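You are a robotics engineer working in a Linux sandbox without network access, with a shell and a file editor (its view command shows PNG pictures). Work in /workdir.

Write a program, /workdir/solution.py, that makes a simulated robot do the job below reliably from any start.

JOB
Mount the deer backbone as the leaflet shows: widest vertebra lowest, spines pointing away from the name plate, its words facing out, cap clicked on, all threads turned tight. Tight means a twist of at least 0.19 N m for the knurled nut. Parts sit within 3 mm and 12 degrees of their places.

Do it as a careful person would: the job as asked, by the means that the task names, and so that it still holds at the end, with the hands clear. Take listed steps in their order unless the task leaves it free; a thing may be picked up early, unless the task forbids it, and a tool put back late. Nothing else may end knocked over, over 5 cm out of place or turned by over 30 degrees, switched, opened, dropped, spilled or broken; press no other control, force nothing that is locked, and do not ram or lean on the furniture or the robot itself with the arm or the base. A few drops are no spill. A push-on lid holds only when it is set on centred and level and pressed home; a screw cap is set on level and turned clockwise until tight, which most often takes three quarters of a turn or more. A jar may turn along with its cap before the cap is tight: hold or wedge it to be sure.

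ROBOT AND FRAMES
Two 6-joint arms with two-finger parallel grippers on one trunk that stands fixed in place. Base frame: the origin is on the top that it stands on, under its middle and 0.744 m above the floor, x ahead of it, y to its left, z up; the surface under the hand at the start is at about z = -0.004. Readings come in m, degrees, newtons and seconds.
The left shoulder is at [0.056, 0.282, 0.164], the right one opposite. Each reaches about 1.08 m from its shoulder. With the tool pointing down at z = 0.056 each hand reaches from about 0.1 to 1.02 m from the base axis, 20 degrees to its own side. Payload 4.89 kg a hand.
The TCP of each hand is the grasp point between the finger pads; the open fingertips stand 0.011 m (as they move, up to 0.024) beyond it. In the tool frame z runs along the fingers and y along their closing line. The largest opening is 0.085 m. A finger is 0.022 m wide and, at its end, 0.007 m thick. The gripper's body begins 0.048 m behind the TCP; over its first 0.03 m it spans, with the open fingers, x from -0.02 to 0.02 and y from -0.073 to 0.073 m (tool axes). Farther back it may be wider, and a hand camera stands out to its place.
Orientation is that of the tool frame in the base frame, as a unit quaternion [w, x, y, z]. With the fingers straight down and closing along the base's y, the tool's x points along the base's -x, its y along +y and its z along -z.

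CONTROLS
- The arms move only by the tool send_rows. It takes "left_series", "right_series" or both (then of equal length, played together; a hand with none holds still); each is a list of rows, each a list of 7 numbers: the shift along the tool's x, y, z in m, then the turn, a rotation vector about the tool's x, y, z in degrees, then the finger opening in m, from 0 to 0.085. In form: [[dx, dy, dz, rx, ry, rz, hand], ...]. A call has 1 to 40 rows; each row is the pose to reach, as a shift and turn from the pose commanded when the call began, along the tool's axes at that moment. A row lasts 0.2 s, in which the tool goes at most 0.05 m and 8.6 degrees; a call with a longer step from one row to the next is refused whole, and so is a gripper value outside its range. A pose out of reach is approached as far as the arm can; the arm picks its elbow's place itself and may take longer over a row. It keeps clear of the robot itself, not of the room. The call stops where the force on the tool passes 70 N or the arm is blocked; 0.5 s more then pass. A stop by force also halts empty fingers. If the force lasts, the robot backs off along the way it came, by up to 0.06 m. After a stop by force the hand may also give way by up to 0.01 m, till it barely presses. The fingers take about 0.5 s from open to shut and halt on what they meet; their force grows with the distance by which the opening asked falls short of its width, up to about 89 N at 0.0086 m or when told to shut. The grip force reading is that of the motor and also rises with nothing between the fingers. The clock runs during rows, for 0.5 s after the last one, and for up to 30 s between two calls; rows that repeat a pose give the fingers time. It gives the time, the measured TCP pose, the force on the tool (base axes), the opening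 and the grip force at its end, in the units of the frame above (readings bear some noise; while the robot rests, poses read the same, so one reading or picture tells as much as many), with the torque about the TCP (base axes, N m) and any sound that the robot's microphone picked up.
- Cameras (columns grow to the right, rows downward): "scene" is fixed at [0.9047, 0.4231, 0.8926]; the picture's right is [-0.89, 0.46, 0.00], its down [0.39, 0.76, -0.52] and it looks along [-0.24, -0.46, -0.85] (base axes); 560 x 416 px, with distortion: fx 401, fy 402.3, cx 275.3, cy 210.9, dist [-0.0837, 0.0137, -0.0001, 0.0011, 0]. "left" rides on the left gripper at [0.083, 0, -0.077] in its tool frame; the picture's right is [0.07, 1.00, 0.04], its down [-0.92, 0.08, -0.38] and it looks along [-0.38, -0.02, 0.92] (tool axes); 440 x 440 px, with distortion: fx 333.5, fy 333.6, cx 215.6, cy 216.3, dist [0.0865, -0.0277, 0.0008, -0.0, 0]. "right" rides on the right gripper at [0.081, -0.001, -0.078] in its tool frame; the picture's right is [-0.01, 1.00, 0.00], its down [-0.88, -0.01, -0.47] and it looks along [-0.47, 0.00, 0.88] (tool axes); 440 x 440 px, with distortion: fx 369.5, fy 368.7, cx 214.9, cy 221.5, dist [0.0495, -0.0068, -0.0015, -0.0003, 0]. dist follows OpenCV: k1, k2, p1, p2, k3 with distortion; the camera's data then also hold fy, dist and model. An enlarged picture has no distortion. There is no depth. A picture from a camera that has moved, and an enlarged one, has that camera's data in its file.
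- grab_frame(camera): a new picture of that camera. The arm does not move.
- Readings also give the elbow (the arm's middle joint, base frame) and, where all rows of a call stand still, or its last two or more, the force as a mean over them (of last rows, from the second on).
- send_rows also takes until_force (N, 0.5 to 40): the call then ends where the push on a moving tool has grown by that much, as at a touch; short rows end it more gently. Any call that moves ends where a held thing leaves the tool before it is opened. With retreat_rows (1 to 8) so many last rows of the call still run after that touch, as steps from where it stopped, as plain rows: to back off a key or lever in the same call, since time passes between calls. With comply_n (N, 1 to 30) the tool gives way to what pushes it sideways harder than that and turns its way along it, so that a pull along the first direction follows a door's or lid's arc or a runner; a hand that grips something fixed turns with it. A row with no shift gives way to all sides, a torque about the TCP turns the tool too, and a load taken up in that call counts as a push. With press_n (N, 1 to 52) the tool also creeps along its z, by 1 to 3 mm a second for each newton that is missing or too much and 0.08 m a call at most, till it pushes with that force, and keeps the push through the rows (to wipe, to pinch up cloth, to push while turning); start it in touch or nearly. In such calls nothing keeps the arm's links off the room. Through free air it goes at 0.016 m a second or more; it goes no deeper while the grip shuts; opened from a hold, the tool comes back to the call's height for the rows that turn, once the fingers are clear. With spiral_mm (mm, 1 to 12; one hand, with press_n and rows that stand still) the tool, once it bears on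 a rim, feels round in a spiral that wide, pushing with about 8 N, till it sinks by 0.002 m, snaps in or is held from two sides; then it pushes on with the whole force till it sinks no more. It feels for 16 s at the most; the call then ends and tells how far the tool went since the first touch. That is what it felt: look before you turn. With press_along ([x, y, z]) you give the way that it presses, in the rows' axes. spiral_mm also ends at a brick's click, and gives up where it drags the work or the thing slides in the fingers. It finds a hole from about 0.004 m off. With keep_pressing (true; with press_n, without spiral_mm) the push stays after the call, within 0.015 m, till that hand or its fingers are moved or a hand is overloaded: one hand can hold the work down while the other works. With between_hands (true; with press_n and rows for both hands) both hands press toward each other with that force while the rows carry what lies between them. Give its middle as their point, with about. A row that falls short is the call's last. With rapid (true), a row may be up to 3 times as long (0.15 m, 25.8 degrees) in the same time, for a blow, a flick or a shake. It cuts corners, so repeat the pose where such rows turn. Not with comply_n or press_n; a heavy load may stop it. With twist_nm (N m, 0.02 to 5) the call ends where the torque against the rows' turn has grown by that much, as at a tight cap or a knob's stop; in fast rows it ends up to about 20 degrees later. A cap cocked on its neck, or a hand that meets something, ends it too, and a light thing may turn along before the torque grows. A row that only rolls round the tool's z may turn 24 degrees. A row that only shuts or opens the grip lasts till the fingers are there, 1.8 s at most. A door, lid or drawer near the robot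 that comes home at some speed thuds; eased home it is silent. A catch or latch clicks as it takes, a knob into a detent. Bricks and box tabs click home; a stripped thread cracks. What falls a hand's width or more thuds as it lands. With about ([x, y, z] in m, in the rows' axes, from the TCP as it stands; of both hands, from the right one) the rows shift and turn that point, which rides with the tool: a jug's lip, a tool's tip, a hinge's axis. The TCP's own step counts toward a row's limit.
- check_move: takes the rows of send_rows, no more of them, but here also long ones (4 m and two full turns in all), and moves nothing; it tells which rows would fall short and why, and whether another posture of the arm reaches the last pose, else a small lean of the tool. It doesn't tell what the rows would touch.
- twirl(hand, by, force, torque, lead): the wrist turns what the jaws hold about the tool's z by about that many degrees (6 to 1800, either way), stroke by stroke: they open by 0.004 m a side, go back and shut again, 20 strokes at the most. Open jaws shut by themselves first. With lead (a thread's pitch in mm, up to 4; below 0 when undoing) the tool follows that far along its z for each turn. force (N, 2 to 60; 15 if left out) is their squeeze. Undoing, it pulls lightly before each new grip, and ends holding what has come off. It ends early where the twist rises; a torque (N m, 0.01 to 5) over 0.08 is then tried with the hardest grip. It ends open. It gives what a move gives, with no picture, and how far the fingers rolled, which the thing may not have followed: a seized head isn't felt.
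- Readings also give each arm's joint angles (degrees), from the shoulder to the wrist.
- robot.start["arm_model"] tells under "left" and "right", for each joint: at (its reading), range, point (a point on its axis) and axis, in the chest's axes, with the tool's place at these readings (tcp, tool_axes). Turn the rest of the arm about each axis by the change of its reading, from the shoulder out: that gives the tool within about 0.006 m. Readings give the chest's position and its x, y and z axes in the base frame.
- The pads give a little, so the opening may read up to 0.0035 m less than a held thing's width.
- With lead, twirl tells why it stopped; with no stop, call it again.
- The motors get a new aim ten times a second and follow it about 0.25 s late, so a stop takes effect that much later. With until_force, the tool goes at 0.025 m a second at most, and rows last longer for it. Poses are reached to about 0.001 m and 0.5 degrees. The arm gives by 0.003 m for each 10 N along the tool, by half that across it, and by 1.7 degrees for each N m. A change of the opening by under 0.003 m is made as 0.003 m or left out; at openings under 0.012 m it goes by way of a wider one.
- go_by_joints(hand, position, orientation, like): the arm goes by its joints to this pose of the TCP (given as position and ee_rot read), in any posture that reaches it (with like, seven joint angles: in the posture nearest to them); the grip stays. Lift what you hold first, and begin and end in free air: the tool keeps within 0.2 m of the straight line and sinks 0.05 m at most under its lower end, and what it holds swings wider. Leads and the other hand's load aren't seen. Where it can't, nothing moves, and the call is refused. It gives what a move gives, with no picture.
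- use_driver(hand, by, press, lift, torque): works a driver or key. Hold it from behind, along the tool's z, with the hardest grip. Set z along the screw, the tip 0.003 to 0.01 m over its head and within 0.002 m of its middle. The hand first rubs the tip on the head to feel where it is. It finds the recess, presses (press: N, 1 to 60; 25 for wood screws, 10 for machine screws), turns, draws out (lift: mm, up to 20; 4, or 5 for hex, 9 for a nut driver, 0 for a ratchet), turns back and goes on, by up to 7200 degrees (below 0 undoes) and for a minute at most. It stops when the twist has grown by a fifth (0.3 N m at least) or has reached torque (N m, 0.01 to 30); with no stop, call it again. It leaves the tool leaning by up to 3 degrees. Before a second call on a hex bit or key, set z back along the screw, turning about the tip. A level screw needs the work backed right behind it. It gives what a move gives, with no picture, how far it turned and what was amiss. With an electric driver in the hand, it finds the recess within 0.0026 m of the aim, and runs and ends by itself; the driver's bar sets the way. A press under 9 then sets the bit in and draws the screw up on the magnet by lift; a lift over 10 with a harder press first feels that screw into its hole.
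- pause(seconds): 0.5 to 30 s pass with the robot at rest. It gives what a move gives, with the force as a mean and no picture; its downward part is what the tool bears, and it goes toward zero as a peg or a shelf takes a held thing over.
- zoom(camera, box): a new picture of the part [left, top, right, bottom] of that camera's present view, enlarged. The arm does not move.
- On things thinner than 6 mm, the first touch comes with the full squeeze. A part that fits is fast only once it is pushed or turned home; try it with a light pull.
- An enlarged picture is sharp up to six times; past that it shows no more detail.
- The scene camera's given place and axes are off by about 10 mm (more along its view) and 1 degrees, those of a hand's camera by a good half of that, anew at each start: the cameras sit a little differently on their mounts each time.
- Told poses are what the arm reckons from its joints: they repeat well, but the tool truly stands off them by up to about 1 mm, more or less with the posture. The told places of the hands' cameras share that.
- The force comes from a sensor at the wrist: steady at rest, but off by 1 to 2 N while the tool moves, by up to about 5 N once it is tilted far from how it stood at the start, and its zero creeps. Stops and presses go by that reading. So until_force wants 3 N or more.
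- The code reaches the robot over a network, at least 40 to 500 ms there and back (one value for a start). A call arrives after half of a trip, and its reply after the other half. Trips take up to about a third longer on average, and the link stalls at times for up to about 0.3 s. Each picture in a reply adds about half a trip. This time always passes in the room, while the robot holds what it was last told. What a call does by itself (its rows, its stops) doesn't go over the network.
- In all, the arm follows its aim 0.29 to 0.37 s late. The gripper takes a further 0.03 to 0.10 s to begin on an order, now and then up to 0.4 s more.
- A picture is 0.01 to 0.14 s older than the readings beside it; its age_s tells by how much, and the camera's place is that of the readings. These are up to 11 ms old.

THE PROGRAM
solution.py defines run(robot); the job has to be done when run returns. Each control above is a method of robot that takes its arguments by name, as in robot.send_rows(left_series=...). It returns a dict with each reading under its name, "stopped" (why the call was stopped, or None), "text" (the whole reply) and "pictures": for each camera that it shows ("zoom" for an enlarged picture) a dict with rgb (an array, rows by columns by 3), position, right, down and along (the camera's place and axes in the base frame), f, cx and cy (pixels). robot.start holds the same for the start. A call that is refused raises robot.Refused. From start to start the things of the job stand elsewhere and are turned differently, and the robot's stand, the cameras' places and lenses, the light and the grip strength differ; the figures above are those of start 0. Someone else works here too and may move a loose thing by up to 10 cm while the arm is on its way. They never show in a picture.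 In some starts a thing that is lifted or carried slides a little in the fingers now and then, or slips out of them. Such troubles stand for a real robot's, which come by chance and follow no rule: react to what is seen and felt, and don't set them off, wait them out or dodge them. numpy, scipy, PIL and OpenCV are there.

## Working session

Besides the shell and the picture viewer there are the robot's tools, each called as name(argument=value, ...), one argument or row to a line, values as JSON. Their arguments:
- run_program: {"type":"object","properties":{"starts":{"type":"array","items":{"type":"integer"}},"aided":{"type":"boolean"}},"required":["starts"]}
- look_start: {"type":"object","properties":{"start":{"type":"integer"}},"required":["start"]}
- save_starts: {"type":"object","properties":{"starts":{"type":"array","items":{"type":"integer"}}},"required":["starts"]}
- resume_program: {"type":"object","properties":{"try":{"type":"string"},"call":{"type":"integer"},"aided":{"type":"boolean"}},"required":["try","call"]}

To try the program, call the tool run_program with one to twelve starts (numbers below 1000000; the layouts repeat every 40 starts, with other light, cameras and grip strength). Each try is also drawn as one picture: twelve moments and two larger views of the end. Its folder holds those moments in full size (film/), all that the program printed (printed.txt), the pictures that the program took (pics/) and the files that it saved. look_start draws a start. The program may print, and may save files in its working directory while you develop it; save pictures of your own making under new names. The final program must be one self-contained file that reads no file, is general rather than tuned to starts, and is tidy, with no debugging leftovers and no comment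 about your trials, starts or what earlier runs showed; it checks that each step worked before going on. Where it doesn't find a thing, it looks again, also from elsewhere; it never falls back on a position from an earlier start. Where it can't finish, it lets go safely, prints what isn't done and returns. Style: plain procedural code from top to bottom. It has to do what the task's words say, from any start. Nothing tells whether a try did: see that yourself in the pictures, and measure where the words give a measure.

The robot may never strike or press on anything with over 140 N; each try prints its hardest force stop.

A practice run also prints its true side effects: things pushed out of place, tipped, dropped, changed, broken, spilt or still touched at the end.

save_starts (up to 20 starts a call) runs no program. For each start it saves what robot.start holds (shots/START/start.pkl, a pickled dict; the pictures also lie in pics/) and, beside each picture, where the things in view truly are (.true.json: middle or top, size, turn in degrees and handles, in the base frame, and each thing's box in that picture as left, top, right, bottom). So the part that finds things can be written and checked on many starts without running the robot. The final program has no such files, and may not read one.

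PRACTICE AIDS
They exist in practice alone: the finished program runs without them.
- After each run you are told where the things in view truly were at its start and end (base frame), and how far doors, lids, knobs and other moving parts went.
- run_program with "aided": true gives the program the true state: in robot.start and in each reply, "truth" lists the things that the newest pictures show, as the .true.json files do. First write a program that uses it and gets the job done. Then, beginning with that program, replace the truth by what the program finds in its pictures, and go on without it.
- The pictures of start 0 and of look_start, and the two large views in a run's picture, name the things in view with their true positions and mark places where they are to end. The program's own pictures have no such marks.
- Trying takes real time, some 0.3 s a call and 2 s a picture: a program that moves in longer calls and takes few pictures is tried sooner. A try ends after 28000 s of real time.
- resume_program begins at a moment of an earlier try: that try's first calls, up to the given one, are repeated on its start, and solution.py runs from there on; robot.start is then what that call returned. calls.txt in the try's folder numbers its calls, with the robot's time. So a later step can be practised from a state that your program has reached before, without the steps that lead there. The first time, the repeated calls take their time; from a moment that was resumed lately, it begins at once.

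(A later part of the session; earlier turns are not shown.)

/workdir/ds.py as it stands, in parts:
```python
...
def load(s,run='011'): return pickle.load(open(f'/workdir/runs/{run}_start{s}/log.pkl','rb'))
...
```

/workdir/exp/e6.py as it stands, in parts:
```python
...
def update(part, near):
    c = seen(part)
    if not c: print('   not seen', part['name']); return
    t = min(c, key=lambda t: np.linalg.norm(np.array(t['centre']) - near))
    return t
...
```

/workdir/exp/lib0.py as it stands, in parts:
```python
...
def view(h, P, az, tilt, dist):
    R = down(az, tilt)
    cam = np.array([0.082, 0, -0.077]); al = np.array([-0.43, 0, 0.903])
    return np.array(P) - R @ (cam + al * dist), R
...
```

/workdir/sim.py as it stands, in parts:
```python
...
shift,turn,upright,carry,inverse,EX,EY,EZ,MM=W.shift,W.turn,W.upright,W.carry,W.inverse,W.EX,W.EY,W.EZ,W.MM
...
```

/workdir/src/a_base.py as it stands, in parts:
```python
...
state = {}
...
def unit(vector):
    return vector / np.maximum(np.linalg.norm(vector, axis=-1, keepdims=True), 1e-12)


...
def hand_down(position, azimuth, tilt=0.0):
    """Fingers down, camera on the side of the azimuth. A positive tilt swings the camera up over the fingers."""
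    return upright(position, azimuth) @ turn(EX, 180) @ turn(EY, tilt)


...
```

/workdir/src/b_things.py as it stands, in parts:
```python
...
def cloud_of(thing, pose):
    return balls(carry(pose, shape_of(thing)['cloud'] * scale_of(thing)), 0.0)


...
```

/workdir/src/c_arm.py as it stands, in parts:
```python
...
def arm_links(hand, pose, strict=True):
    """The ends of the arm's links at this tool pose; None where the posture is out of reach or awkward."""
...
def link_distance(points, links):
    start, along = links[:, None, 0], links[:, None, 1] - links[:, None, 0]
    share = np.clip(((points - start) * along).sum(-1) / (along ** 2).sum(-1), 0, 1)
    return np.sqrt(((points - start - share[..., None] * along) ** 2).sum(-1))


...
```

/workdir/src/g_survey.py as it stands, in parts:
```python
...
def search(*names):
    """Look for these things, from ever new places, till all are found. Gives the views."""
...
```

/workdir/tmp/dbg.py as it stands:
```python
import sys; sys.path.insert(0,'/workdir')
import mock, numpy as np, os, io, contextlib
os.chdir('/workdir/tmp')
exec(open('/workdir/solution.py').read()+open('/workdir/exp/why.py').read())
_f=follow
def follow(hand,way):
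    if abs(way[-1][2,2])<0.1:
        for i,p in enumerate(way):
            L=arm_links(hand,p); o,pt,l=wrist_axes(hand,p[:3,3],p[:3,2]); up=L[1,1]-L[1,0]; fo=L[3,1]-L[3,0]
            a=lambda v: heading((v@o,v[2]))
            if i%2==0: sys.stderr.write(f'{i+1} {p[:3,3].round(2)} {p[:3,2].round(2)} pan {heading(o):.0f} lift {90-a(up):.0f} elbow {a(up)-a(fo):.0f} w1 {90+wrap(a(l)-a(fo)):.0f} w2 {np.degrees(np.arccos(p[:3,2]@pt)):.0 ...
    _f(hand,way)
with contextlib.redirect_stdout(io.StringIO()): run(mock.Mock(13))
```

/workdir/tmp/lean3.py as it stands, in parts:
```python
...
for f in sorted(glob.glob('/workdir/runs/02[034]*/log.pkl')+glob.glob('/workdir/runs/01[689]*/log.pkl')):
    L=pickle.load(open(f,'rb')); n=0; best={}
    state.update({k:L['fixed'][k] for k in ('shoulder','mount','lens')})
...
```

```bash
cd /workdir && cat src/j_work.py
```

```text
# ---------------------------------------------------------------- picking up and setting down

SQUEEZE = 5 * MM


def is_holding(hand):
    return opening(hand) > state['gap'][hand] + 1.5 * MM


def view_radius(part):
    return max(size(part)) / 2 + 0.02


def look_closely(hand, part, azimuth):
    """Find the part anew from above, and the board's edge if it lies near."""
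    point, radius = centre(part), view_radius(part) + 0.005
    state['gap'][hand] = WIDE_OPEN
    if part['kind'] == 'plate' and lean(part['pose'][:3, 2]) < 45:
        front = heading(-part['pose'][:3, 1]) + np.array([0, -15, 15, -30, 30, -45, 45])
        view = (look(hand, point, radius, 0.25, (30,), front[:3]) or look(hand, point, radius, 0.25, (30, 22), front)
                or look(hand, point, radius, 0.42, (30, 22), front))
    else:
        slants = (30, 20) if part['kind'] == 'nut' and is_upside_down(part, part['pose']) else (0, 15, 30)
        view = (look(hand, point, radius, 0.23, slants[:1], (azimuth,)) or look(hand, point, radius, 0.23, slants)
                or look(hand, point, radius, 0.42))
    if view is None:
        raise Trouble(f"the hand cannot get over the {part['name']}")
    if beyond_board(point) > -0.02:
        things['board']['pose'] = refit_board([take(hand)], 0.004)
    score, pose = best_fit(part, [part['pose']], view, 0.008, 1)
    lose(part)
    note([(score + 0.08 * is_upside_down(part, pose), part, pose)] + recognise([part['kind']], view, project(view, point)))
    if part['pose'] is None:
        state['misses'].append(point)
        raise Trouble(f"the {part['name']} is not where it was")
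    return view


def measure_hold(hand, part, guess):
    """The part's pose in the tool's frame, from a picture of it between the fingers; None if it isn't seen there."""
    radius = max(size(part)[0 if part['kind'] == 'plate' else 1:]) / 2 + 0.013
    view = take(hand, centre(part, tool(hand) @ guess), radius)
    view['told'] = inverse(view['tool']) @ view['told']
    pose, support = fit(part, guess, [view], (3 * MM, 1 * MM, 2 * MM, 6, 8, 6), 0.007)
    pose, support = fit(part, pose, [view], (3 * MM, 1 * MM, 2 * MM, 6, 8, 6))
    if support[0] < 0.35:
        return None
    if part['name'] in STACK and np.degrees(np.linalg.norm(pose[:3, 2] - guess[:3, 2])) < 2:
        level = shift(*(centre(part, pose) - centre(part, guess))) @ guess
        pose, support = fit(part, level, [view], (2 * MM, 1 * MM, 1 * MM, 0, 0, 6))
    return pose


def pick_up(hand, part, grasp, top_view):
    """Take the part and lift it. Gives its pose in the tool's frame."""
    state['gap'][hand] = grasp['gap']
    travel_to(hand, above(part['pose'] @ grasp['pose'], 0.06))
    pose, support = either_way_up(part, [top_view, take(hand, centre(part), view_radius(part))])
    if support[1] < 0.4:
        lose(part)
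        raise Trouble(f"the {part['name']} is not where it was")
    if apart(pose, part['pose'])[1] > 90:
        put(part, pose)
        raise Trouble(f"the {part['name']} lies the other way up")
    part['pose'], goal = pose, pose @ grasp['pose']
    if clearance(hand, goal, grasp['gap'], obstacles(part['name'])) < 0.3 * MM or floor_room(part, pose, grasp, MM) < 0.1 * MM:
        raise Trouble(f"there is no room for the fingers round the {part['name']}")
    pinpoint(hand, above(goal, 0.035))
    slide(hand, above(goal, 5 * MM), 0.004, until_force=4)['stopped'] or slide(hand, goal, 0.0015, until_force=4)
    if apart(tool(hand), goal)[0] > 3 * MM:
        raise Trouble(f"the fingers met something on their way to the {part['name']}")
    if is_flat_plate(part, pose):
        set_gap(hand, grasp['width'] + 5 * MM)
        lower(hand, goal)
    expected = inverse(tool(hand)) @ pose
    held = measure_hold(hand, part, expected)
    if held is None or np.linalg.norm(centre(part, held) - centre(part, expected)) > 4 * MM:
        raise Trouble(f"the {part['name']} has moved")
    set_gap(hand, grasp['width'] - SQUEEZE)
    if not is_holding(hand) or opening(hand) > grasp['width'] + 3 * MM:
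        raise Trouble(f"the fingers did not close on the {part['name']} properly")
    x, _, z = centre(part, held)
    held = shift(*([x, centre(part, inverse(grasp['pose']))[1], z] - centre(part, expected))) @ expected
    points = cloud_of(part, held)[:, :3]
    state['load'][hand] = np.array([points.min(0), points.max(0)])
    lose(part)
    if slide(hand, above(goal, 0.06), 0.015)['stopped'] or not is_holding(hand):
        raise Trouble(f"the {part['name']} did not come along")
    return held


def let_go(hand, gap, rise):
    set_gap(hand, gap)
    state['load'][hand] = None
    slide(hand, above(state['aim'][hand], rise), 0.02)


def lower(hand, goal):
    """Go down to the goal and a little past it, or till the load touches."""
    if not slide(hand, shift(z=5 * MM) @ goal, 0.004, until_force=4)['stopped']:
        slide(hand, shift(z=-12 * MM) @ goal, 0.6 * MM, until_force=3)


def set_down(hand, part, grasp, held, rest):
    travel_to(hand, shift(z=0.04) @ rest @ inverse(held))
    seen = measure_hold(hand, part, held)
    lower(hand, rest @ inverse(held if seen is None else seen))
    put(part, rest)
    let_go(hand, grasp['gap'], 0.06)


def set_aside(hand, part, grasp):
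    """Put down a part that could not be mounted: in a free place if one can be reached, else right below the hand."""
    cloud = obstacles()
    goals = [shift(z=0.05) @ rest @ grasp['pose'] for place in free_rests(part, tool(hand)[:3, 3], ATTITUDES[part['kind']][0]) for rest in place
             if strain(hand, picking_poses(rest, grasp), grasp['gap'], cloud) < 3]
    try:
        travel(hand, sorted(goals, key=lambda goal: effort(hand, goal)))
    finally:
        lose(part, tool(hand) @ inverse(grasp['pose']))
        lower(hand, shift(z=state['board_z'] + 0.025 - tool(hand)[2, 3]) @ state['aim'][hand])
        let_go(hand, grasp['gap'], 0.06)


# ---------------------------------------------------------------- mounting

def measure_stand(hand, point, radius, others=()):
    """Fit the stand to pictures of its slate and of the place that matters now, which has the last word."""
    stand, others = things['stand'], riders(things['stand']['pose']) + list(others)
    pose = upright([*stand['pose'][:2, 3], state['stand_z'][hand]], heading(stand['pose'][:3, 0]))
    views = [take(hand, point, radius), take(hand, pose[:3, 3] + 0.02 * EZ, 0.1)]
    pose, support = fit(stand, pose, views, (5 * MM, 5 * MM, 0.4 * MM, 0, 0, 4), 0.01, others)
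    if support.max() < 0.4:
        lose(stand)
        raise Trouble('the stand is not where it was')
    pose, support = fit(stand, pose, views[:1], (1 * MM, 1 * MM, 0.3 * MM, 0, 0, 0.3), 0.0, others)
    put(stand, pose)


def measure_nut(hand, others=()):
    """Place the stand by the nut on its rod. Gives how far the nut is above its seat."""
    nut, stand, below = things['nut'], things['stand'], (things[STACK[-2]], things[STACK[-2]]['pose'])
    view = take(hand, rod_tip() - 0.012 * EZ, 0.032)
    pose, support = fit(nut, nut['pose'], [view], (2 * MM, 2 * MM, 2 * MM, 0, 0, 0), 0.008, [(stand, stand['pose']), below, *others])
    if support[0] < 0.3:
        lose(stand)
        raise Trouble('the stand is not where it was')
    offset = pose[:3, 3] - nut['pose'][:3, 3]
    put(stand, shift(*offset[:2]) @ stand['pose'])
    return offset[2]


def line_up(hand, part, held, spin):
    """Measure the part in the hand and its goal. Gives the tool's pose at the entry, and the part's in the tool."""
    travel_to(hand, spying(part, things['stand']['pose'] @ entry(part) @ turn(EZ, spin) @ inverse(held)))
    held, rise = measure_hold(hand, part, held), 0.0
    if held is None:
        raise Trouble(f"the {part['name']} does not sit right between the fingers")
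    in_hand = [(part, tool(hand) @ held)]
    if part['kind'] == 'cap':
        rise = measure_nut(hand, in_hand)
    elif part['kind'] == 'plate':
        measure_stand(hand, (things['stand']['pose'] @ entry(part))[:3, 3], 0.05, in_hand)
    else:
        measure_stand(hand, rod_tip() - 0.015 * EZ, 0.025, in_hand)
    return shift(z=rise) @ things['stand']['pose'] @ entry(part) @ turn(EZ, spin) @ inverse(held), held


def feel_down(hand, goal, way, enough, step, push, radius):
    """Go this way down from the goal. Where the load catches too soon, back off and try again a little to the side.

    Tells whether it got deep enough.
    """
    for x, y, _ in [(0, 0, 0), *ring(radius, 0, 7)[[0, 3, 6, 2, 5, 1, 4]]]:
        if x or y:
            slide(hand, shift(x, y, tool(hand)[2, 3] - goal[2, 3] + 2.5 * MM) @ goal)
        slide(hand, shift(x, y, -way) @ goal, step, until_force=push)
        if goal[2, 3] - tool(hand)[2, 3] > enough:
            return True
    return False


def thread(hand, part, grasp, held, goal, radius):
    """Take the part down from its entry and open the fingers. Tells whether it is off the hand."""
    kind, way = part['kind'], way_down(part, inverse(held))
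    slide(hand, shift(z=0.012) @ goal, 0.015)
    pinpoint(hand, shift(z=2.5 * MM) @ goal, 0.3 * MM)
    if feel_down(hand, goal, 6 * MM, 4 * MM, 0.8 * MM, {'plate': 10, 'nut': 6, 'cap': 6}.get(kind, 3.5), radius):
        if kind in ('bone', 'disc'):
            feel_down(hand, goal, way, PAST_SHOULDER, 2.5 * MM, 6, 0.8 * MM)
        else:
            slide(hand, shift(z=-way - 2 * MM * (kind != 'nut')) @ goal, way / 9, until_force=6)
    if not is_holding(hand):
        return True
    seen = held if kind == 'cap' else measure_hold(hand, part, held)
    if seen is None or apart(held, seen)[1] > 12:
        return False
    depth = (goal @ held - tool(hand) @ seen)[2, 3]
    if depth < (0.02 if kind == 'bone' else 0.6 * way):
        return False
    set_gap(hand, grasp['gap'])
    if kind == 'bone' and depth < PAST_SHOULDER:
        hanging = measure_hold(hand, part, seen)
        if hanging is not None and apart(hanging, seen)[0] < 5 * MM:
            set_gap(hand, grasp['width'] - SQUEEZE)
            return not is_holding(hand)
    return True


def insert(hand, part, grasp, held, spin):
    """Put the part on the rod or into the slot, feeling for the opening if it doesn't go in at once."""
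    for radius in (1.0, 1.3, 2.0, 1.0):
        goal, held = line_up(hand, part, held, spin)
        try:
            if thread(hand, part, grasp, held, goal, radius * MM):
                state['load'][hand], state['gap'][hand] = None, grasp['gap']
                return
        finally:
            slide(hand, shift(z=goal[2, 3] + 0.02 - tool(hand)[2, 3]) @ state['aim'][hand], 0.004 if is_holding(hand) else 0.02)
    raise Trouble(f"the {part['name']} would not go on")


def is_seated(hand, part):
    """Whether the part is seen in its place: from where the hand is or else from some side."""
    stand = things['stand']
    pose = stand['pose'] @ seat(part) @ shift(z=NUT_THREAD * (part['kind'] == 'nut'))
    others = [(stand, stand['pose'])] + [rider for rider in riders(stand['pose']) if rider[0] is not part]
    point, radius, front = centre(part, pose), view_radius(part), heading(-pose[:3, 1])
    sides = (look(hand, point, radius, 0.25, (50, 35), front + side + np.arange(-45, 46, 15)) for side in (0, 120, 240))
    for view in filter(None, itertools.chain([take(hand, point, radius)], sides)):
        found, support = fit(part, pose, [view], (0.7 * MM, 0.7 * MM, 3 * MM, 1, 1, 4), 0.004, others)
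        if support[0] > 0.42 and apart(found, pose)[0] < 3 * MM:
            return True
    return False


def try_mounting(part):
    """One try at a part. It may only get as far as a better place on the board."""
    if things['stand']['pose'] is None:
        search('stand')
    if part['pose'] is None:
        search(part['name'])
    plan = make_plan(part)
    hand = plan['hand'] if plan else min(state['stand_z'], key=lambda hand: -SIDE[hand] * centre(part)[1])
    if plan and hinders(things['leaflet']['pose'], hand, plan['poses']):
        refuge = leaflet_refuge(plan)
        return part['movable'].clear() if refuge is None else move_leaflet(refuge)
    if hand not in state['stand_z']:
        calibrate(hand)
    view = look_closely(hand, part, heading(plan['poses'][0][:3, 0]) if plan else 0)
    plan = make_plan(part)
    if plan is None:
        raise Trouble(f"no hand can take the {part['name']} where it lies")
    if plan['hand'] != hand or hinders(things['leaflet']['pose'], hand, plan['poses']):
        return
    grasp = plan['grasp']
    try:
        held = pick_up(hand, part, grasp, view)
        if 'rest' in plan:
            return set_down(hand, part, grasp, held, plan['rest'])
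        insert(hand, part, grasp, held, plan['spin'])
    except Trouble:
        part['failed'].append((hand, grasp['pose']))
        if state['load'][hand] is not None and is_holding(hand):
            set_aside(hand, part, grasp)
        else:
            if state['load'][hand] is not None:
                lose(part, tool(hand) @ inverse(grasp['pose']))
            let_go(hand, grasp['gap'], 0.06)
        raise
    if not is_seated(hand, part):
        lose(part, things['stand']['pose'] @ seat(part))
        raise Trouble(f"the {part['name']} is not seen in its place")
    part['mounted'], part['pose'] = True, things['stand']['pose'] @ seat(part)


def persist(step, record, key, tries):
    """Repeat a step till it has noted under this key that it worked. Tells whether it did."""
    for _ in range(tries):
        try:
            step()
        except Trouble as trouble:
            print('Trouble:', trouble)
        if record.get(key):
            return True
    return False


# ---------------------------------------------------------------- tightening the nut and clicking the cap on

# For each try at the nut: the twist to reach, in N m (0.19 is asked for), and the push as a share of the grip.
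TIGHTENINGS = ((0.27, 0.33), (0.25, 0.5), (0.23, 0.22), (0.21, 0.33), (0.2, 0.15))


def over_rod(hand, z, roll):
    return rolled_pose(hand, np.r_[rod_tip()[:2], z], -EZ, roll)


def hover_over_rod(gap, height, roll):
    """Bring the nearest hand that can work there over the rod, and measure the stand. Gives that hand."""
    if things['stand']['pose'] is None:
        search('stand')
    for hand in sorted(state['stand_z'], key=lambda hand: np.linalg.norm(tool(hand)[:3, 3] - rod_tip())):
        state['gap'][hand] = WIDE_OPEN
        if not hinders(things['leaflet']['pose'], hand, [over_rod(hand, rod_tip()[2], 0)]) and travel(
                hand, [over_rod(hand, rod_tip()[2] + height, roll)]):
            measure_stand(hand, rod_tip() - 0.015 * EZ, 0.025)
            state['gap'][hand] = gap
            return hand
    raise Trouble('no hand can get over the rod')


def twist(hand):
    return state['read'][hand + '_ft_torque'][2]


def has_clicked():
    return 'click' in state['heard'] or 'snap' in state['heard']


def bear_down(hand, newtons, free_force, way):
    """Press down till the hand pushes so hard, has sunk this way or hears a click."""
    floor, clicked = tool(hand)[2, 3] - way, has_clicked()
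    for _ in range(60):
        missing = newtons - (force(hand)[2] - free_force)
        if missing < 1 or tool(hand)[2, 3] < floor or has_clicked() != clicked:
            break
        aim = shift(z=-np.clip(GIVE * missing, 0.8 * MM, 2 * MM)) @ state['aim'][hand]
        if slide(hand, aim)['stopped']:
            break
        state['aim'][hand] = aim


def spin_nut(hand, start, stroke, width):
    """Turn the nut down, stroke by stroke from this pose, till it meets the stack."""
    for _ in range(20):
        pinpoint(hand, start)
        free_twist = twist(hand)
        set_gap(hand, width - SQUEEZE)
        if not is_holding(hand):
            raise Trouble('the nut is not between the fingers')
        if roll_by(hand, stroke, twist_nm=0.07)['stopped']:
            roll_by(hand, 6)
        seated = twist(hand) - free_twist > 0.055
        set_gap(hand, width + 9 * MM)
        roll_by(hand, wrist_roll(hand, start) - wrist_roll(hand, tool(hand)))
        if seated:
            break


def tighten_nut(wanted, share):
    """Spin the nut down, then turn it to the twist wanted while bearing on it, so that the stand stays put.

    The pads have to carry both the push and the twist, so the push is a share of what the grip gives.
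    """
    nut, end = things['nut'], ROLL_LIMIT - 7
    width = size(nut)[0]
    hand = hover_over_rod(width + 9 * MM, 0.045, -end)
    z = things['stand']['pose'][2, 3] + seat(nut)[2, 3] + 6 * MM + fingertip(width)
    try:
        pinpoint(hand, over_rod(hand, z + 0.025, -end))
        if slide(hand, over_rod(hand, z, -end), 0.004, until_force=4)['stopped']:
            raise Trouble('the fingers met something on their way to the nut')
        spin_nut(hand, over_rod(hand, z, -end), 2 * end, width)
        free_force, free_twist = force(hand)[2], twist(hand)
        set_gap(hand, 0.0)
        level = state['aim'][hand][2, 3]
        bear_down(hand, share * min(state['read'][hand + '_grip_force'], 55), free_force, 1.5 * MM)
        twists = [0.0, 0.0]
        while len(twists) < 18 and sorted(twists)[-2] < wanted and tool(hand)[2, 3] > z - 4 * MM:
            roll_by(hand, 6 if twists[-1] < wanted else 2)
            twists.append(twist(hand) - free_twist)
        roll_by(hand, -1)
        slide(hand, shift(z=level - state['aim'][hand][2, 3]) @ state['aim'][hand], 0.003)
    finally:
        let_go(hand, width + 0.02, 0.045)
    nut['tight'] = sorted(twists)[-2] >= wanted and abs(measure_nut(hand)) < 2.5 * MM
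    state['heard'] = ''
    lose(things['stand'])


def click_cap():
    """Press the cap home with the palm, the open fingers on either side of the top vertebra.

    The microphone may miss the click, but no push fit withstands the whole push.
    """
    cap = things['cap']
    hand = hover_over_rod(WIDE_OPEN, 0.06, 0)
    measure_nut(hand, [(cap, cap['pose'])])
    z, cloud = cap['pose'][2, 3] + size(cap)[2] - PALM, obstacles('cap', 'nut', 'stand')
    goal = max((over_rod(hand, z, roll) for roll in range(-120, 121, 15)), key=lambda pose: clearance(hand, pose, WIDE_OPEN, cloud))
    pinpoint(hand, shift(z=0.085) @ goal)
    free_force = force(hand)[2]
    try:
        if slide(hand, shift(z=8 * MM) @ goal, 0.005, until_force=4)['stopped']:
            raise Trouble('the hand met something on its way to the cap')
        slide(hand, shift(z=-12 * MM) @ goal, 1.5 * MM, until_force=4)
        bear_down(hand, 55, free_force, 8 * MM)
        bear_down(hand, 15, free_force, 2 * MM)
        pressed = has_clicked() or force(hand)[2] - free_force > 52
    finally:
        slide(hand, shift(z=0.1) @ goal, 0.008)
    cap['clicked'] = pressed and is_seated(hand, cap)


# ---------------------------------------------------------------- the job

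def put_leaflet_back():
    """Slide the leaflet home, or as far toward it as one grip can."""
    leaflet = things['leaflet']
    measure_leaflet()
    if apart(leaflet['pose'], leaflet['home'])[0] > 0.02:
        stops = leaflet_path(leaflet['home'])[:0:-1]
        move_leaflet(next((stop for stop in stops if any(leaflet_grips(leaflet_path(stop)))), stops[0]))
    leaflet['back'] = apart(leaflet['pose'], leaflet['home'])[0] <= 0.02


def run(robot):
    wake_up(robot)
    nut, cap, leaflet = things['nut'], things['cap'], things['leaflet']
    if persist(survey, state, 'surveyed', 1):
        for part in map(things.get, PARTS):
            if not persist(functools.partial(try_mounting, part), part, 'mounted', 14):
                break
            if part is nut and not any(persist(functools.partial(tighten_nut, *way), nut, 'tight', 1) for way in TIGHTENINGS):
                break
            if part is cap:
                persist(click_cap, cap, 'clicked', 3)
        persist(put_leaflet_back, leaflet, 'back', 5)
    persist(stand_back, state, 'clear', 2)
    undone = [f'the {name} is not mounted' for name in PARTS if not things[name]['mounted']]
    undone += [words for done, words in ((nut.get('tight'), 'the nut is not tight'), (cap.get('clicked'), 'the cap has not clicked'),
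                                         (leaflet.get('back'), 'the leaflet was not seen back in its place')) if not done]
    print('Not done: ' + '; '.join(undone) if undone else 'The backbone is mounted.')
```

```bash
cd /workdir && ls runs | tr '\n' ' '; sed -i "s/L=pickle.load(open(f,'rb')); n=0; best={}/L=pickle.load(open(f,'rb')); n=0; best={}\n    if 'fixed' not in L: continue/" tmp/lean3.py && OMP_NUM_THREADS=1 timeout 500 python3 tmp/lean3.py; echo; cat tmp/lean.py; OMP_NUM_THREADS=1 timeout 100 python3 tmp/lean.py;  OMP_NUM_THREADS=1 timeout 100 python3 tmp/lean2.py
```

```text
001_start0 003_start0 004_start0 005_start0 006_start0 007_start1 007_start12 007_start18 007_start3 007_start5 007_start8 008_start1 008_start14 008_start16 008_start6 008_start8 008_start9 009_start12 010_start12 011_start1 011_start12 011_start13 011_start18 011_start3 011_start4 011_start5 011_start7 011_start8 012_start13 013_start0 014_start12 015_start12 016_start0 016_start13 016_start2 016_start3 016_start4 016_start7 017_start41 017_start45 017_start46 017_start48 017_start49 017_start50 017_start51 017_start52 017_start54 017_start55 017_start56 017_start59 018_start11 018_start14 018_start15 018_start18 018_start19 018_start41 018_start5 018_start50 018_start52 018_start6 018_start8 018_start9 019_start11 019_start14 019_start48 019_start55 019_start7 020_start49 020_start50 020_start84 020_start91 021_start1 021_start10 021_start4 021_start6 022_start2 022_start4 022_start6 022_start9 023_start20 023_start21 023_start22 023_start23 023_start24 024_start22 024_start25 024_start26 024_start27 024_start28 024_start29 025_start27 018_start11 leaflet [ 66. 176.  86.] stand [370. 387.  77.] | 
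018_start14 leaflet [ 49. 184. 161.] stand [254.  93. 114.] | 018_start50 leaflet [ 78. 182. 123.] stand [354. 337.  44.] | 018_start8 leaflet [ 55. 175.  59.] stand [210.  89.  57.] | 018_start9 leaflet [ 74. 183. 136.] stand [290. 260. 178.] | 
019_start11 leaflet [ 70. 197. 118.] stand [489. 423. 159.] | 
019_start14 leaflet [ 49. 320. 281.] stand [255. 294. 115.] | 019_start48 leaflet [146. 214.  84.] stand [215. 234.  66.] | 019_start55 leaflet [ 72. 243. 128.] stand [377. 373. 204.] | 
019_start7 leaflet [ 96. 147. 107.] stand [471. 331. 161.] | 
020_start49 leaflet [ 73. 201.  79.] stand [291. 244. 106.] | 
020_start50 leaflet [ 78. 165. 122.] stand [357. 298.  45.] | 020_start84 leaflet [ 75. 223.  82.] stand [308. 382.  76.] | 020_start91 leaflet [ 65. 233. 111.] stand [373. 389.  82.] | 
023_start20 leaflet [ 96. 187.  80.] stand [228. 223.  72.] | 023_start21 leaflet [ 62. 222.  67.] stand [302. 273.  92.] | 
023_start22 leaflet [ 74. 220. 209.] stand [273. 390. 212.] | 023_start23 leaflet [ 99. 120. 118.] stand [475. 393. 137.] | 
023_start24 leaflet [ 55. 170.  72.] stand [195. 213.  80.] | 024_start22 leaflet [ 74. 176.  72.] stand [216. 192.  70.] | 024_start25 leaflet [ 60. 225. 120.] stand [331. 303. 104.] | 
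024_start26 leaflet [ 75. 233.  74.] stand [278. 264.  83.] | 024_start27 leaflet [ 61. 211. 105.] stand [208.  77.  91.] | 
024_start28 leaflet [ 69. 219. 108.] stand [285. 270. 125.] | 024_start29 leaflet [ 49. 179. 147.] stand [295. 326.  96.] | 

exec(open('/workdir/tmp/pl2.py').read().split("if __name__=='__main__':\n  rng")[0])
import re
for run in ('017_48','019_48','024_27','024_28'):
    d=f'/workdir/runs/{run[:3]}_start{run[4:]}'; L=open_log(run); n=0
    for ln in open(d+'/log.txt'):
        m=re.findall(r'view(\d+)|fit [a-z 0-9]* \[(?:\d+, )*(\d+)\]',ln)
        if m: n=max(n,*[int(a or b) for a,b in m])
        if 'leant' in ln:
            h,x,y,z,yaw,l=re.search(r'\. ([lr]) .*?<(\S+) (\S+) (\S+) y(\S+) l(\S+)>',ln).groups(); hand={'l':'left','r':'right'}[h]
            use(L,max(n,3)); state.update({k:L['fixed'][k] for k in ('shoulder','mount','lens')})
            for sg in (1,-1) if float(l)<178 else (1,):
                p=hand_down(np.array([x,y,z],float)*MM,float(yaw),sg*(180-float(l))); links=arm_links(hand,p,False)
                print(run,ln.split()[1],re.search(r'up to (\d+ N)',ln).group(1),sg,*[f"{name} {((link_distance(cloud_of(things[name],things[name]['pose'])[:,:3],links).min(1)-LINK_RADII)*1000).round()}" for name in ('stand','leaflet') if things[name]['pose'] is not None])
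017_48 c158 25 N 1 stand [425. 333. 291.  16.  32. 136. 114.] leaflet [122. 105. 164. 143. 235. 234. 288.]
017_48 c158 25 N -1 stand [395. 306. 311. 132.  16.   4.  86.] leaflet [122.  59. 191. 191. 230. 215. 259.]
017_48 c159 42 N 1 stand [425. 333. 291.  16.  31. 136. 114.] leaflet [122. 105. 164. 143. 235. 234. 288.]
017_48 c159 42 N -1 stand [395. 306. 311. 132.  15.   4.  86.] leaflet [122.  59. 191. 191. 230. 215. 259.]
019_48 c199 32 N 1 stand [420. 334. 293.  16.  31. 136. 116.] leaflet [122. 106. 165. 144. 235. 234. 287.]
019_48 c199 32 N -1 stand [399. 308. 313. 132.  14.   3.  84.] leaflet [122.  60. 193. 191. 229. 213. 258.]
019_48 c200 9 N 1 stand [420. 334. 294.  14.  29. 135. 115.] leaflet [122. 106. 166. 143. 233. 231. 286.]
019_48 c200 9 N -1 stand [399. 307. 313. 133.  15.   4.  84.] leaflet [122.  59. 193. 191. 230. 214. 258.]
024_27 c233 15 N 1 stand [275.  41.  47. 178. 362. 342. 409.] leaflet [319. 267. 324. 451. 417. 412. 398.]
024_27 c234 79 N 1 stand [273.  44.  51. 182. 363. 344. 409.] leaflet [318. 268. 327. 454. 422. 417. 403.]
024_27 c261 12 N 1 stand [282.  36.  39. 158. 335. 315. 381.] leaflet [325. 260. 306. 434. 357. 353. 334.]
024_27 c263 14 N 1 stand [282.  36.  39. 158. 335. 315. 381.] leaflet [325. 260. 305. 434. 357. 353. 334.]
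024_27 c264 14 N 1 stand [282.  47.  51. 164. 340. 320. 401.] leaflet [325. 264. 311. 439. 385. 381. 360.]
024_28 c5 4 N 1 leaflet [ 24.  24. 303. 308. 349. 342. 308.]
017_48 c158 25 N inward -42 along -49 across -46
017_48 c159 42 N inward -42 along -49 across -45
019_48 c199 32 N inward -42 along -48 across -46
019_48 c200 9 N inward -41 along -46 across -44
024_27 c233 15 N inward 214 along -38 across 63
024_27 c234 79 N inward 217 along -40 across 64
024_27 c261 12 N inward 191 along -28 across 76
024_27 c263 14 N inward 191 along -28 across 76
024_27 c264 14 N inward 191 along -31 across 89
```

```bash
cd /workdir && cat src/h_plan.py src/i_leaflet.py
```

```text
# ---------------------------------------------------------------- choosing a hand and a grasp

# How each kind is set down: the right way, and halfway there from upside down. From halfway, the plate sinks on its back.
ATTITUDES = {kind: [turn(EX, tip) for tip in tips]
             for kind, tips in {'bone': (0, 90), 'disc': (0, 0), 'nut': (0, 90), 'cap': (90, 90), 'plate': (0, -9)}.items()}


def grasp_families(part):
    """For each: where the pads touch, the width there, azimuths, tilts, final tilts, and how far the tips go past in mm."""
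    (width, depth, height), mid, all_round = size(part), shift(*middle(part)), range(0, 360, 15)
    return {
        'bone': [(mid, depth, (0, 180), (0, 25, -25, 45, -45, 180), (0,), (height / 2 / MM - 3, 6)),
                 (shift(z=height - 2.5 * MM), 0.027 * state['scale'], (60, 90, 120, 240, 270, 300), (0, 20, -20, 40, -40), (), (4, 1)),
                 (mid @ shift(y=depth / 2 - 4 * MM), 4.4 * MM, (90, 270), (56, -124, 62, -118, 48, -132, 90, -90), (), (3,)),
                 (shift(z=height / 2) @ turn(EX, -90), height, (0, 180), (60, -60), (), (2,))],
        'disc': [(mid, width, all_round, (0, 20, -20), (0,), (6, 3.5, 1.2))],
        'nut': [(shift(z=0.63 * height), width, all_round, (0, 18, -18, 36, -36, 50, 56, 90), (0,), (5.5, 3.5, 2)),
                (shift(z=0.45 * height), width, all_round, (-124, -128, 180), (), (3.5, 2))],
        'cap': [(shift(z=0.45 * height), width, all_round[::2], (-90, -70, -55, -110, 90, 70, 110, 57), (-90, -70, -55), (5.5, 3.5, 2)),
                (mid @ turn(EX, -90), height, (0, 180), (0,), (), (5.5, 3.5)),
                (mid @ turn(EX, -90), height, all_round, (0,), (), (3.5,))],
        'plate': [(shift(z=0.75 * height), width, (-90, 90), (-25, -32, -18, -40, 0, 15, -10, 25, 55),
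                   (-25, -32, -18, -40, 55), (7, 1)),
                  (shift(z=0.52 * height), width, (-90, 90), (55, -32, 90), (55,), (-7, 1))],
    }[part['kind']]


def grasps(part):
    """The ways to hold a part, cheapest first. Each gives the tool's pose in the part's frame.

    A grasp is 'final' if the part can be mounted in it; the others only serve to set it down in a better way.
    """
    if 'grasps' not in part:
        kind, options = part['kind'], []
        for number, (touch, span, azimuths, tilts, finals, bites) in enumerate(grasp_families(part)):
            for azimuth, tilt, bite, aside, slack in itertools.product(azimuths, tilts, bites, (0, 4, -4, 7, -7), (13, 7)):
                pose = touch @ hand_down((0, 0, 0), azimuth, tilt) @ shift(aside * MM, 0, bite * MM - fingertip(span))
                cost = (0.3 * tilts.index(tilt) + 0.8 * bites.index(bite) + 0.25 * abs(aside)
                        + 3 * (kind == 'bone' and abs(aside) > 5) + (slack < 10) + 2 * number + 4 * (bite < 0))
                options.append({'pose': pose, 'width': span, 'gap': span + slack * MM, 'cost': cost,
                                'final': tilt in finals and (kind != 'plate' or azimuth * tilt > 0)})
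        part['grasps'] = sorted(options, key=lambda grasp: grasp['cost'])
    return part['grasps']


def floor_room(part, pose, grasp, margin=2.5 * MM):
    """How far the fingertips stay above the board or the table while they close on the part at this pose."""
    points = cloud_of(part, pose)[:, :3]
    error = (points[:, 2] - ground(points, -MM)).min()
    tips = [line([-0.011, y, fingertip(gap)], [0.011, y, fingertip(gap)], 0.004)
            for gap in (grasp['gap'], grasp['width']) for side in (-1, 1) for y in side * (gap / 2 + np.array([0, 0.0075]))]
    tips = carry(pose @ grasp['pose'], np.vstack(tips))
    return (tips[:, 2] - ground(tips, margin)).min() - (error if -7.5 * MM < error < 3.5 * MM else 0)


def above(pose, height):
    """A tool pose raised between its own fingers: upward, but not along the line on which they close."""
    return shift(*height * unit(EZ - pose[2, 1] * pose[:3, 1])) @ pose


def strain(hand, poses, gap, cloud):
    """How awkward these poses are for the arm; infinite where one is not possible. The leaflet could be moved."""
    room = min(clearance(hand, pose, gap, cloud) for pose in poses)
    roll = abs(wrist_roll(hand, poses[0]))
    if room < 1.5 * MM or roll > ROLL_LIMIT - 9:
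        return np.inf
    if not any(waiting_places(OTHER[hand], poses, cloud_of(things['leaflet'], things['leaflet']['pose']), 0.045)):
        return np.inf
    reach = np.linalg.norm(poses[0][:2, 3] - state['shoulder'][hand][:2])
    return (max(0, 5 - room / MM) / 2 + (roll / 160) ** 2 / 2 + 6 * max(0, reach - 0.65) + 0.3 * (hand not in state['stand_z'])
            + 3 * hinders(things['leaflet']['pose'], hand, poses))


def hinders(leaflet_pose, hand, poses):
    cloud = cloud_of(things['leaflet'], leaflet_pose)
    return any(-1 < clearance(hand, pose, 0.06, cloud) < 1.5 * MM for pose in poses)


def entry(part):
    """Where a part first meets the rod or the slot, in the stand's frame."""
    return shift(*state['scale'] * np.array([0, SLOT_Y, SLOT_TOP] if part['kind'] == 'plate' else [0, 0, ROD_TOP]))


def way_down(part, grasp_pose):
    """How far the hand can take a part down from its entry: to its seat, or till the rod nears the palm."""
    way = entry(part)[2, 3] - seat(part)[2, 3]
    if part['name'] not in STACK:
        return way
    overhang = max(0, fingertip(size(part)[1]) - grasp_pose[2, 3] + 1.5 * MM)
    return min(way - overhang - (NUT_THREAD + MM) * (part['kind'] == 'nut'), 0.043 + grasp_pose[2, 3])


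def spying(part, pose):
    """From the tool's pose at the entry, a pose from which its camera sees both the part and its goal."""
    aside = {'plate': 0.0, 'cap': 0.0}.get(part['kind'], -0.028) * pose[:3, 0] * [1, 1, 0]
    aside -= {'bone': 0.018, 'plate': 0.005}.get(part['kind'], 0) * things['stand']['pose'][:3, 1]
    return shift(*(aside + (0.022 if part['kind'] == 'plate' else 0.014) * EZ)) @ pose


def mounting_poses(part, grasp_pose, spin):
    pose = things['stand']['pose'] @ entry(part) @ turn(EZ, spin) @ grasp_pose
    return [shift(z=-way_down(part, grasp_pose)) @ pose, spying(part, pose)]


def picking_poses(pose, grasp):
    return [pose @ grasp['pose'], above(pose @ grasp['pose'], 0.06)]


def suits(part, pose, grasp):
    """Whether the hand is above the part and off the ground. For a flat plate, the fingertips have to reach the ground."""
    hand = pose @ grasp['pose']
    least, most = (0.2 * MM, 2 * MM) if is_flat_plate(part, pose) else (1.4 * MM, 1)
    return lean(-hand[:3, 2]) <= 65 and abs(hand[2, 1]) <= 0.4 and least < floor_room(part, pose, grasp) < most


def picking_cost(hand, part, pose, grasp, cloud):
    if not suits(part, pose, grasp):
        return np.inf
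    failures = sum(hand == earlier and apart(tried, grasp['pose'])[1] < 20 for earlier, tried in part['failed'])
    cloud = np.vstack([cloud, cloud_of(part, pose)])
    return grasp['cost'] + 1.5 * failures + strain(hand, picking_poses(pose, grasp), grasp['gap'], cloud)


def mounting_plan(part, pose, endings):
    """The best way to take the part from this pose straight to the stand; None if there is none."""
    cloud, best = obstacles(part['name'], *part['movable']), None
    at_stand = obstacles(*PARTS, *part['movable'], 'stand') if part['name'] in STACK else cloud
    for (number, grasp), hand in itertools.product(enumerate(grasps(part)), HANDS):
        limit = best['cost'] if best else 30
        cost = picking_cost(hand, part, pose, grasp, cloud) if grasp['final'] and grasp['cost'] < limit else np.inf
        if cost >= limit:
            continue
        if (number, hand) not in endings:
            endings[number, hand] = min((strain(hand, mounting_poses(part, grasp['pose'], spin), grasp['gap'], at_stand), spin)
                                        for spin in range(0, 360 if part['kind'] in ROUND else 1, 20))
        ending, spin = endings[number, hand]
        if cost + ending < limit:
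            best = {'cost': cost + ending, 'hand': hand, 'grasp': grasp, 'spin': spin,
                    'poses': picking_poses(pose, grasp) + mounting_poses(part, grasp['pose'], spin)}
    return best


def free_rests(part, near, attitude):
    """Poses in which the part could rest on the board in this attitude, in the roomiest places near a point."""
    board, cloud = things['board'], obstacles(part['name'])
    places = carry(board['pose'], [[x, y, 0] for x in np.arange(-0.32, 0.33, 0.04) for y in (-0.08, -0.04, 0, 0.04, 0.08)])
    room = (cdist(places[:, :2], cloud[:, :2]) - cloud[:, 3] - 0.3 * np.minimum(cloud[:, 2], 0.25)).min(1)
    order = np.argsort(0.15 * np.linalg.norm(places - near, axis=1) - np.minimum(room, 0.1))
    rest = attitude @ shift(*-middle(part))
    rest, chosen = shift(z=-cloud_of(part, rest)[:, 2].min()) @ rest, []
    for place in places[order][room[order] > max(size(part)) / 2 + 0.012]:
        if len(chosen) < 4 and all(np.linalg.norm(place - other) > 0.1 for other in chosen):
            chosen.append(place)
    return [[upright(place, yaw) @ rest for yaw in range(0, 360, 30)] for place in chosen]


def spun(part, rest, grasp):
    """A round part's rest, turned about its own axis so that the hand is on top if it lies on its side."""
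    return rest @ turn(EZ, 90 - heading(-grasp['pose'][:3, 2])) if part['kind'] in ROUND else rest


def picks(part, pose, rest, cloud, count):
    """The first few ways to take the part at this pose that also serve to bring it to this rest: cost, hand and grasp."""
    found = ((picking_cost(hand, part, pose, grasp, cloud), hand, grasp) for grasp in grasps(part)
             if suits(part, pose, grasp) and suits(part, spun(part, rest, grasp), grasp) for hand in HANDS)
    return sorted(itertools.islice((pick for pick in found if pick[0] < 30), count), key=lambda pick: pick[0])


def moving_plan(part, attitude, onward_cost):
    """A way to set the part down in this attitude where it can be taken better; None if there is none."""
    cloud, places = obstacles(part['name'], *part['movable']), free_rests(part, centre(part), attitude)
    ways = picks(part, part['pose'], places[0][0], cloud, 40) if places else []
    for rests in places if ways else []:
        best = None
        for rest in rests:
            onward = onward_cost(rest)
            for cost, hand, grasp in ways:
                limit, goal = best['cost'] if best else 60, spun(part, rest, grasp)
                cost += 4 + onward
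                cost += picking_cost(hand, part, goal, grasp, cloud) - grasp['cost'] if cost < limit else 0
                if cost < limit:
                    best = {'cost': cost, 'hand': hand, 'grasp': grasp, 'rest': goal,
                            'poses': picking_poses(part['pose'], grasp) + picking_poses(goal, grasp)}
        if best:
            return best
    return None


def make_plan(part):
    """The best way to deal with the part; None if there is none.

    A part that lies upside down is righted in two steps. It may first have to be turned to face another way.
    """
    pose, endings, (right, halfway) = part['pose'], {}, ATTITUDES[part['kind']]

    def mounting_cost(rest):
        return (mounting_plan(part, rest, endings) or {'cost': np.inf})['cost']

    def tipping_cost(attitude, rest):
        ways = picks(part, rest, shift(z=0.2) @ attitude, obstacles(part['name'], *part['movable']), 4)
        return ways[0][0] if ways else np.inf

    if is_upside_down(part, pose):
        attitude, plans = halfway, [moving_plan(part, halfway, functools.partial(tipping_cost, right))]
    else:
        attitude, plans = right, [mounting_plan(part, pose, endings)]
        if not plans[0] or plans[0]['cost'] > 12:
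            plans.append(moving_plan(part, right, mounting_cost))
    return (min(filter(None, plans), key=lambda plan: plan['cost'], default=None)
            or moving_plan(part, frame(pose[:3, :3]), functools.partial(tipping_cost, attitude)))


# ---------------------------------------------------------------- the leaflet, which may stand in an arm's way

def leaflet_path(goal):
    start = things['leaflet']['pose']
    swing, count = wrap(heading(goal[:3, 0]) - heading(start[:3, 0])), 2 + int(apart(start, goal)[0] / 0.025)
    return [upright(start[:3, 3] * (1 - s) + goal[:3, 3] * s, heading(start[:3, 0]) + swing * s) for s in np.linspace(0, 1, count)]


def leaflet_room(pose, cloud):
    """How far the leaflet, with the foot plate behind it, keeps from the board and from everything else."""
    corners = rectangle(0.42, 0.193, 0, 0.0965)
    foot = carry(pose, np.vstack([line(a, b, 0.02) for a, b in zip(corners, np.roll(corners, 1, 0))]))
    rim = carry(pose, line([-0.21, 0.15, 0.263], [0.21, 0.15, 0.263], 0.02))
    return min(beyond_board(foot).min(), cloud_distance(balls(np.vstack([foot, rim]), 0.0), cloud))


def leaflet_grips(path):
    """Ways to take the leaflet along the path by its top edge: hand, grasp, the tool's poses and the room taken."""
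    rest = obstacles('leaflet')
    scenes = [np.vstack([rest, cloud_of(things['leaflet'], pose)]) for pose in path]
    holds = sorted(itertools.product((0, 0.06, -0.06, 0.12, -0.12, 0.18, -0.18), (0, 20, 40, -20)),
                   key=lambda hold: abs(hold[0]) + abs(hold[1]) / 400)
    for room, (x, tilt), hand, azimuth in itertools.product((0.012, 0.004), holds, HANDS, (0, 180)):
        grasp = shift(x, 0.15, 0.263) @ turn(EX, -30) @ hand_down((0, 0, 0), azimuth, tilt) @ shift(z=0.004)
        poses = [pose @ grasp for pose in path] + [pose @ grasp @ shift(z=-0.05) for pose in (path[0], path[-1])]
        if all(clearance(hand, pose, 0.04, scene) > room for pose, scene in zip(poses, scenes + [scenes[0], scenes[-1]])):
            if any(waiting_places(OTHER[hand], poses, np.vstack(scenes), 0.04)):
                yield hand, grasp, poses, np.vstack(scenes)


def measure_leaflet():
    """Look at the leaflet's two lower corners."""
    leaflet, views = things['leaflet'], []
    for x in (-0.15, 0.15):
        point, front = carry(leaflet['pose'], [x, 0.03, 0.05]), heading(-leaflet['pose'][:3, 1])
        for hand in sorted(HANDS, key=lambda hand: hand not in state['stand_z']):
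            state['gap'][hand] = WIDE_OPEN
            view = look(hand, point, None, 0.55, (15, 30, 42), front + np.arange(-80, 81, 20))
            if view:
                views.append(view)
                break
    pose = find_leaflet(views, leaflet['pose']) if views else None
    if pose is None:
        raise Trouble('the leaflet is not where it was')
    leaflet['pose'] = pose


def move_leaflet(goal):
    """Slide the leaflet to the goal by its top edge."""
    leaflet = things['leaflet']
    path = leaflet_path(goal)
    for hand, grasp, poses, sweep in leaflet_grips(path):
        state['gap'][hand] = 0.04
        if go(hand, path[0] @ grasp @ shift(z=-0.05), poses, sweep):
            break
    else:
        raise Trouble('there is no free way to the leaflet')
    try:
        if slide(hand, path[0] @ grasp, 0.005, until_force=4)['stopped']:
            raise Trouble('the fingers met something on their way to the leaflet')
        set_gap(hand, 0.0)
        way = [state['aim'][hand]] + [shift(z=3 * MM) @ pose @ grasp for pose in path] + [path[-1] @ grasp]
        play(hand, [pose for a, b in itertools.pairwise(way) for pose in between(hand, a, b, 0.013)])
        pose = tool(hand) @ inverse(grasp)
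        leaflet['pose'] = upright([*pose[:2, 3], goal[2, 3]], heading(pose[:3, 0]))
    finally:
        set_gap(hand, 0.04)
        slide(hand, state['aim'][hand] @ shift(z=-0.05), 0.02)
        measure_leaflet()


def leaflet_refuge(plan):
    """A place behind the board where the leaflet is out of this plan's way and hinders the rest least; else None."""
    leaflet, board, cloud = things['leaflet'], things['board']['pose'], obstacles('leaflet')
    later = [mounting_plan(part, part['pose'], {}) for part in placed() if part['name'] in PARTS and not part['mounted']]
    yaw = heading(leaflet['home'][:3, 0])
    yaws = yaw, yaw + wrap(2 * (heading(board[:3, 0]) - yaw)) / 2
    least, options = min(0.01, leaflet_room(leaflet['pose'], cloud) - 2 * MM), []
    for x, y, yaw in itertools.product(np.arange(-0.2, 0.29, 0.04), (-0.06, -0.04, -0.02, 0, 0.02), yaws):
        pose = upright(carry(upright(leaflet['home'][:3, 3], yaws[1]), [x, y, 0]), yaw)
        if (leaflet_room(pose, cloud) > 0.012 and not hinders(pose, plan['hand'], plan['poses'])
                and all(leaflet_room(step, cloud) > least for step in leaflet_path(pose))):
            nearby = [pose @ shift(*offset) for offset in ring(0.015, 0, 4)]
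            hindrance = [np.mean([hinders(near, each['hand'], each['poses']) for near in nearby]) for each in [plan] + later if each]
            if hindrance[0] < 0.3:
                options.append((3 * hindrance[0] + sum(hindrance) + apart(pose, leaflet['pose'])[0], pose))
    for _, pose in sorted(options, key=lambda option: option[0])[:8]:
        if any(leaflet_grips(leaflet_path(pose))):
            return pose
    return None
```

```bash
cd /workdir && grep -n "link_distance\|LINK_RADII\|link_cloud\|arm_links" src/*.py sim.py | grep -v "^src/c_arm" ; cat > tmp/lean4.py <<'EOF'
exec(open('/workdir/tmp/pl2.py').read().split("if __name__=='__main__':\n  rng")[0])
import re
def slab(points,links):
    inw=unit(links[0,1]-links[0,0]); out=[]
    for k,r,half in ((1,0.06,0.075),(3,0.046,0.046)):
        d=link_distance(points,links[k:k+1])[0]; a=(points-links[k,0])@inw
        rad=np.sqrt(np.abs(d*d-a*a))-r; s=np.abs(a)-half
        room=np.where((rad>0)&(s>0),np.hypot(rad,s),np.maximum(rad,s)); i=room.argmin()
        out.append((room[i]*1000,rad[i]*1000,a[i]*1000,(points[i]-links[k,0])@unit(links[k,1]-links[k,0])*1000))
    return out
for f in sorted(glob.glob('/workdir/runs/02[034]*/log.pkl')+glob.glob('/workdir/runs/01[689]*/log.pkl')):
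    L=pickle.load(open(f,'rb')); n=0; best={}
    if 'fixed' not in L: continue
    state.update({k:L['fixed'][k] for k in ('shoulder','mount','lens')})
    P=[(v['n'],v['hand'],v['tool'],'') for v in L['views']]
    for ln in open(f[:-3]+'txt'):
        m=re.findall(r'view(\d+)|fit [a-z 0-9]* \[(?:\d+, )*(\d+)\]',ln)
        if m: n=max(n,*[int(a or b) for a,b in m])
        m=re.search(r' \. ([lr]) .*?<(\S+) (\S+) (\S+) y(\S+) l(\S+)>',ln)
        if m and float(m.group(6))>178:
            h,x,y,z,yaw,l=m.groups(); P.append((n+1,{'l':'left','r':'right'}[h],hand_down(np.array([x,y,z],float)*MM,float(yaw)),'LEANT' if 'leant' in ln else ''))
    for n,hand,p,tag in P:
        v=L['views'][min(max(n,2),len(L['views'])-1)]; state['scale']=v['scale']
        links=arm_links(hand,p,False)
        for name in ('stand','leaflet'):
            t=v['things'][name]
            if t['pose'] is not None:
                for k,o in enumerate(slab(cloud_of(t,t['pose'])[:,:3],links)):
                    best[name,k]=min(best.get((name,k),(999,)),(*np.round(o).astype(int).tolist(),hand[0],n,tag))
    print(f.split('/')[3],*[f'{k} {v}' for k,v in best.items() if v[0]<30])
EOF
OMP_NUM_THREADS=1 timeout 500 python3 tmp/lean4.py
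```

```text
src/f_find.py:72:    for *point, radius in np.vstack([obstacles(*things)] + [link_cloud(hand, tool(hand)) for hand in HANDS]):
018_start11 ('leaflet', 0) (-3, -5, 72, 70, 'r', 207, '')
018_start14 ('leaflet', 0) (-17, -17, 57, 65, 'r', 4, '')
018_start50 ('leaflet', 0) (-9, -9, 58, 92, 'r', 2, '') ('stand', 1) (14, 6, -59, 416, 'r', 90, '')
018_start8 ('leaflet', 0) (-11, -11, 53, 155, 'r', 130, '') ('leaflet', 1) (7, 7, -45, 365, 'r', 165, '') ('stand', 0) (25, 25, -52, 399, 'l', 58, '') ('stand', 1) (9, 9, -38, 444, 'r', 202, '')
018_start9 ('leaflet', 0) (-9, -27, 66, 92, 'r', 655, '')
019_start11 ('leaflet', 0) (0, 0, 71, 68, 'r', 2, '')
019_start14 ('leaflet', 0) (-16, -16, 57, 65, 'r', 4, '')
019_start48 ('stand', 1) (20, 20, -23, 333, 'r', 96, '')
019_start55 ('leaflet', 0) (1, 1, 71, 67, 'r', 2, '')
019_start7 ('leaflet', 0) (7, 7, -22, 87, 'r', 1, '')
020_start49 ('leaflet', 0) (-8, -8, 60, 129, 'r', 112, '')
020_start50 ('leaflet', 0) (-14, -14, 60, 174, 'l', 280, '') ('stand', 1) (15, 7, -59, 415, 'r', 139, '')
020_start84 ('leaflet', 0) (-7, -7, 67, 141, 'l', 90, '')
020_start91 ('leaflet', 0) (-17, -24, 58, 93, 'r', 43, '')
023_start20 ('leaflet', 0) (4, 4, -27, 86, 'r', 193, '') ('stand', 1) (29, 29, 32, 348, 'r', 75, '')
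023_start21 ('leaflet', 0) (-17, -29, 58, 126, 'r', 140, '')
023_start22 ('leaflet', 0) (-16, -20, 59, 88, 'r', 2, '')
023_start23 ('leaflet', 0) (-7, -7, 57, 193, 'r', 60, '')
023_start24 ('leaflet', 0) (-17, -17, 56, 157, 'l', 156, '')
024_start22 ('leaflet', 0) (-10, -19, 65, 101, 'r', 74, '')
024_start25 ('leaflet', 0) (-21, -24, 54, 90, 'r', 206, '')
024_start26 ('leaflet', 0) (-15, -15, 53, 135, 'r', 64, '') ('leaflet', 1) (24, 24, -19, 356, 'r', 137, '')
024_start27 ('leaflet', 0) (-10, -10, -63, 196, 'r', 144, '') ('stand', 0) (4, 4, 76, 384, 'l', 99, '') ('stand', 1) (16, 16, 17, 326, 'r', 147, '')
024_start28 ('leaflet', 0) (-4, -4, 63, 146, 'r', 139, '')
024_start29 ('leaflet', 0) (-17, -17, 55, 77, 'r', 219, '')
```

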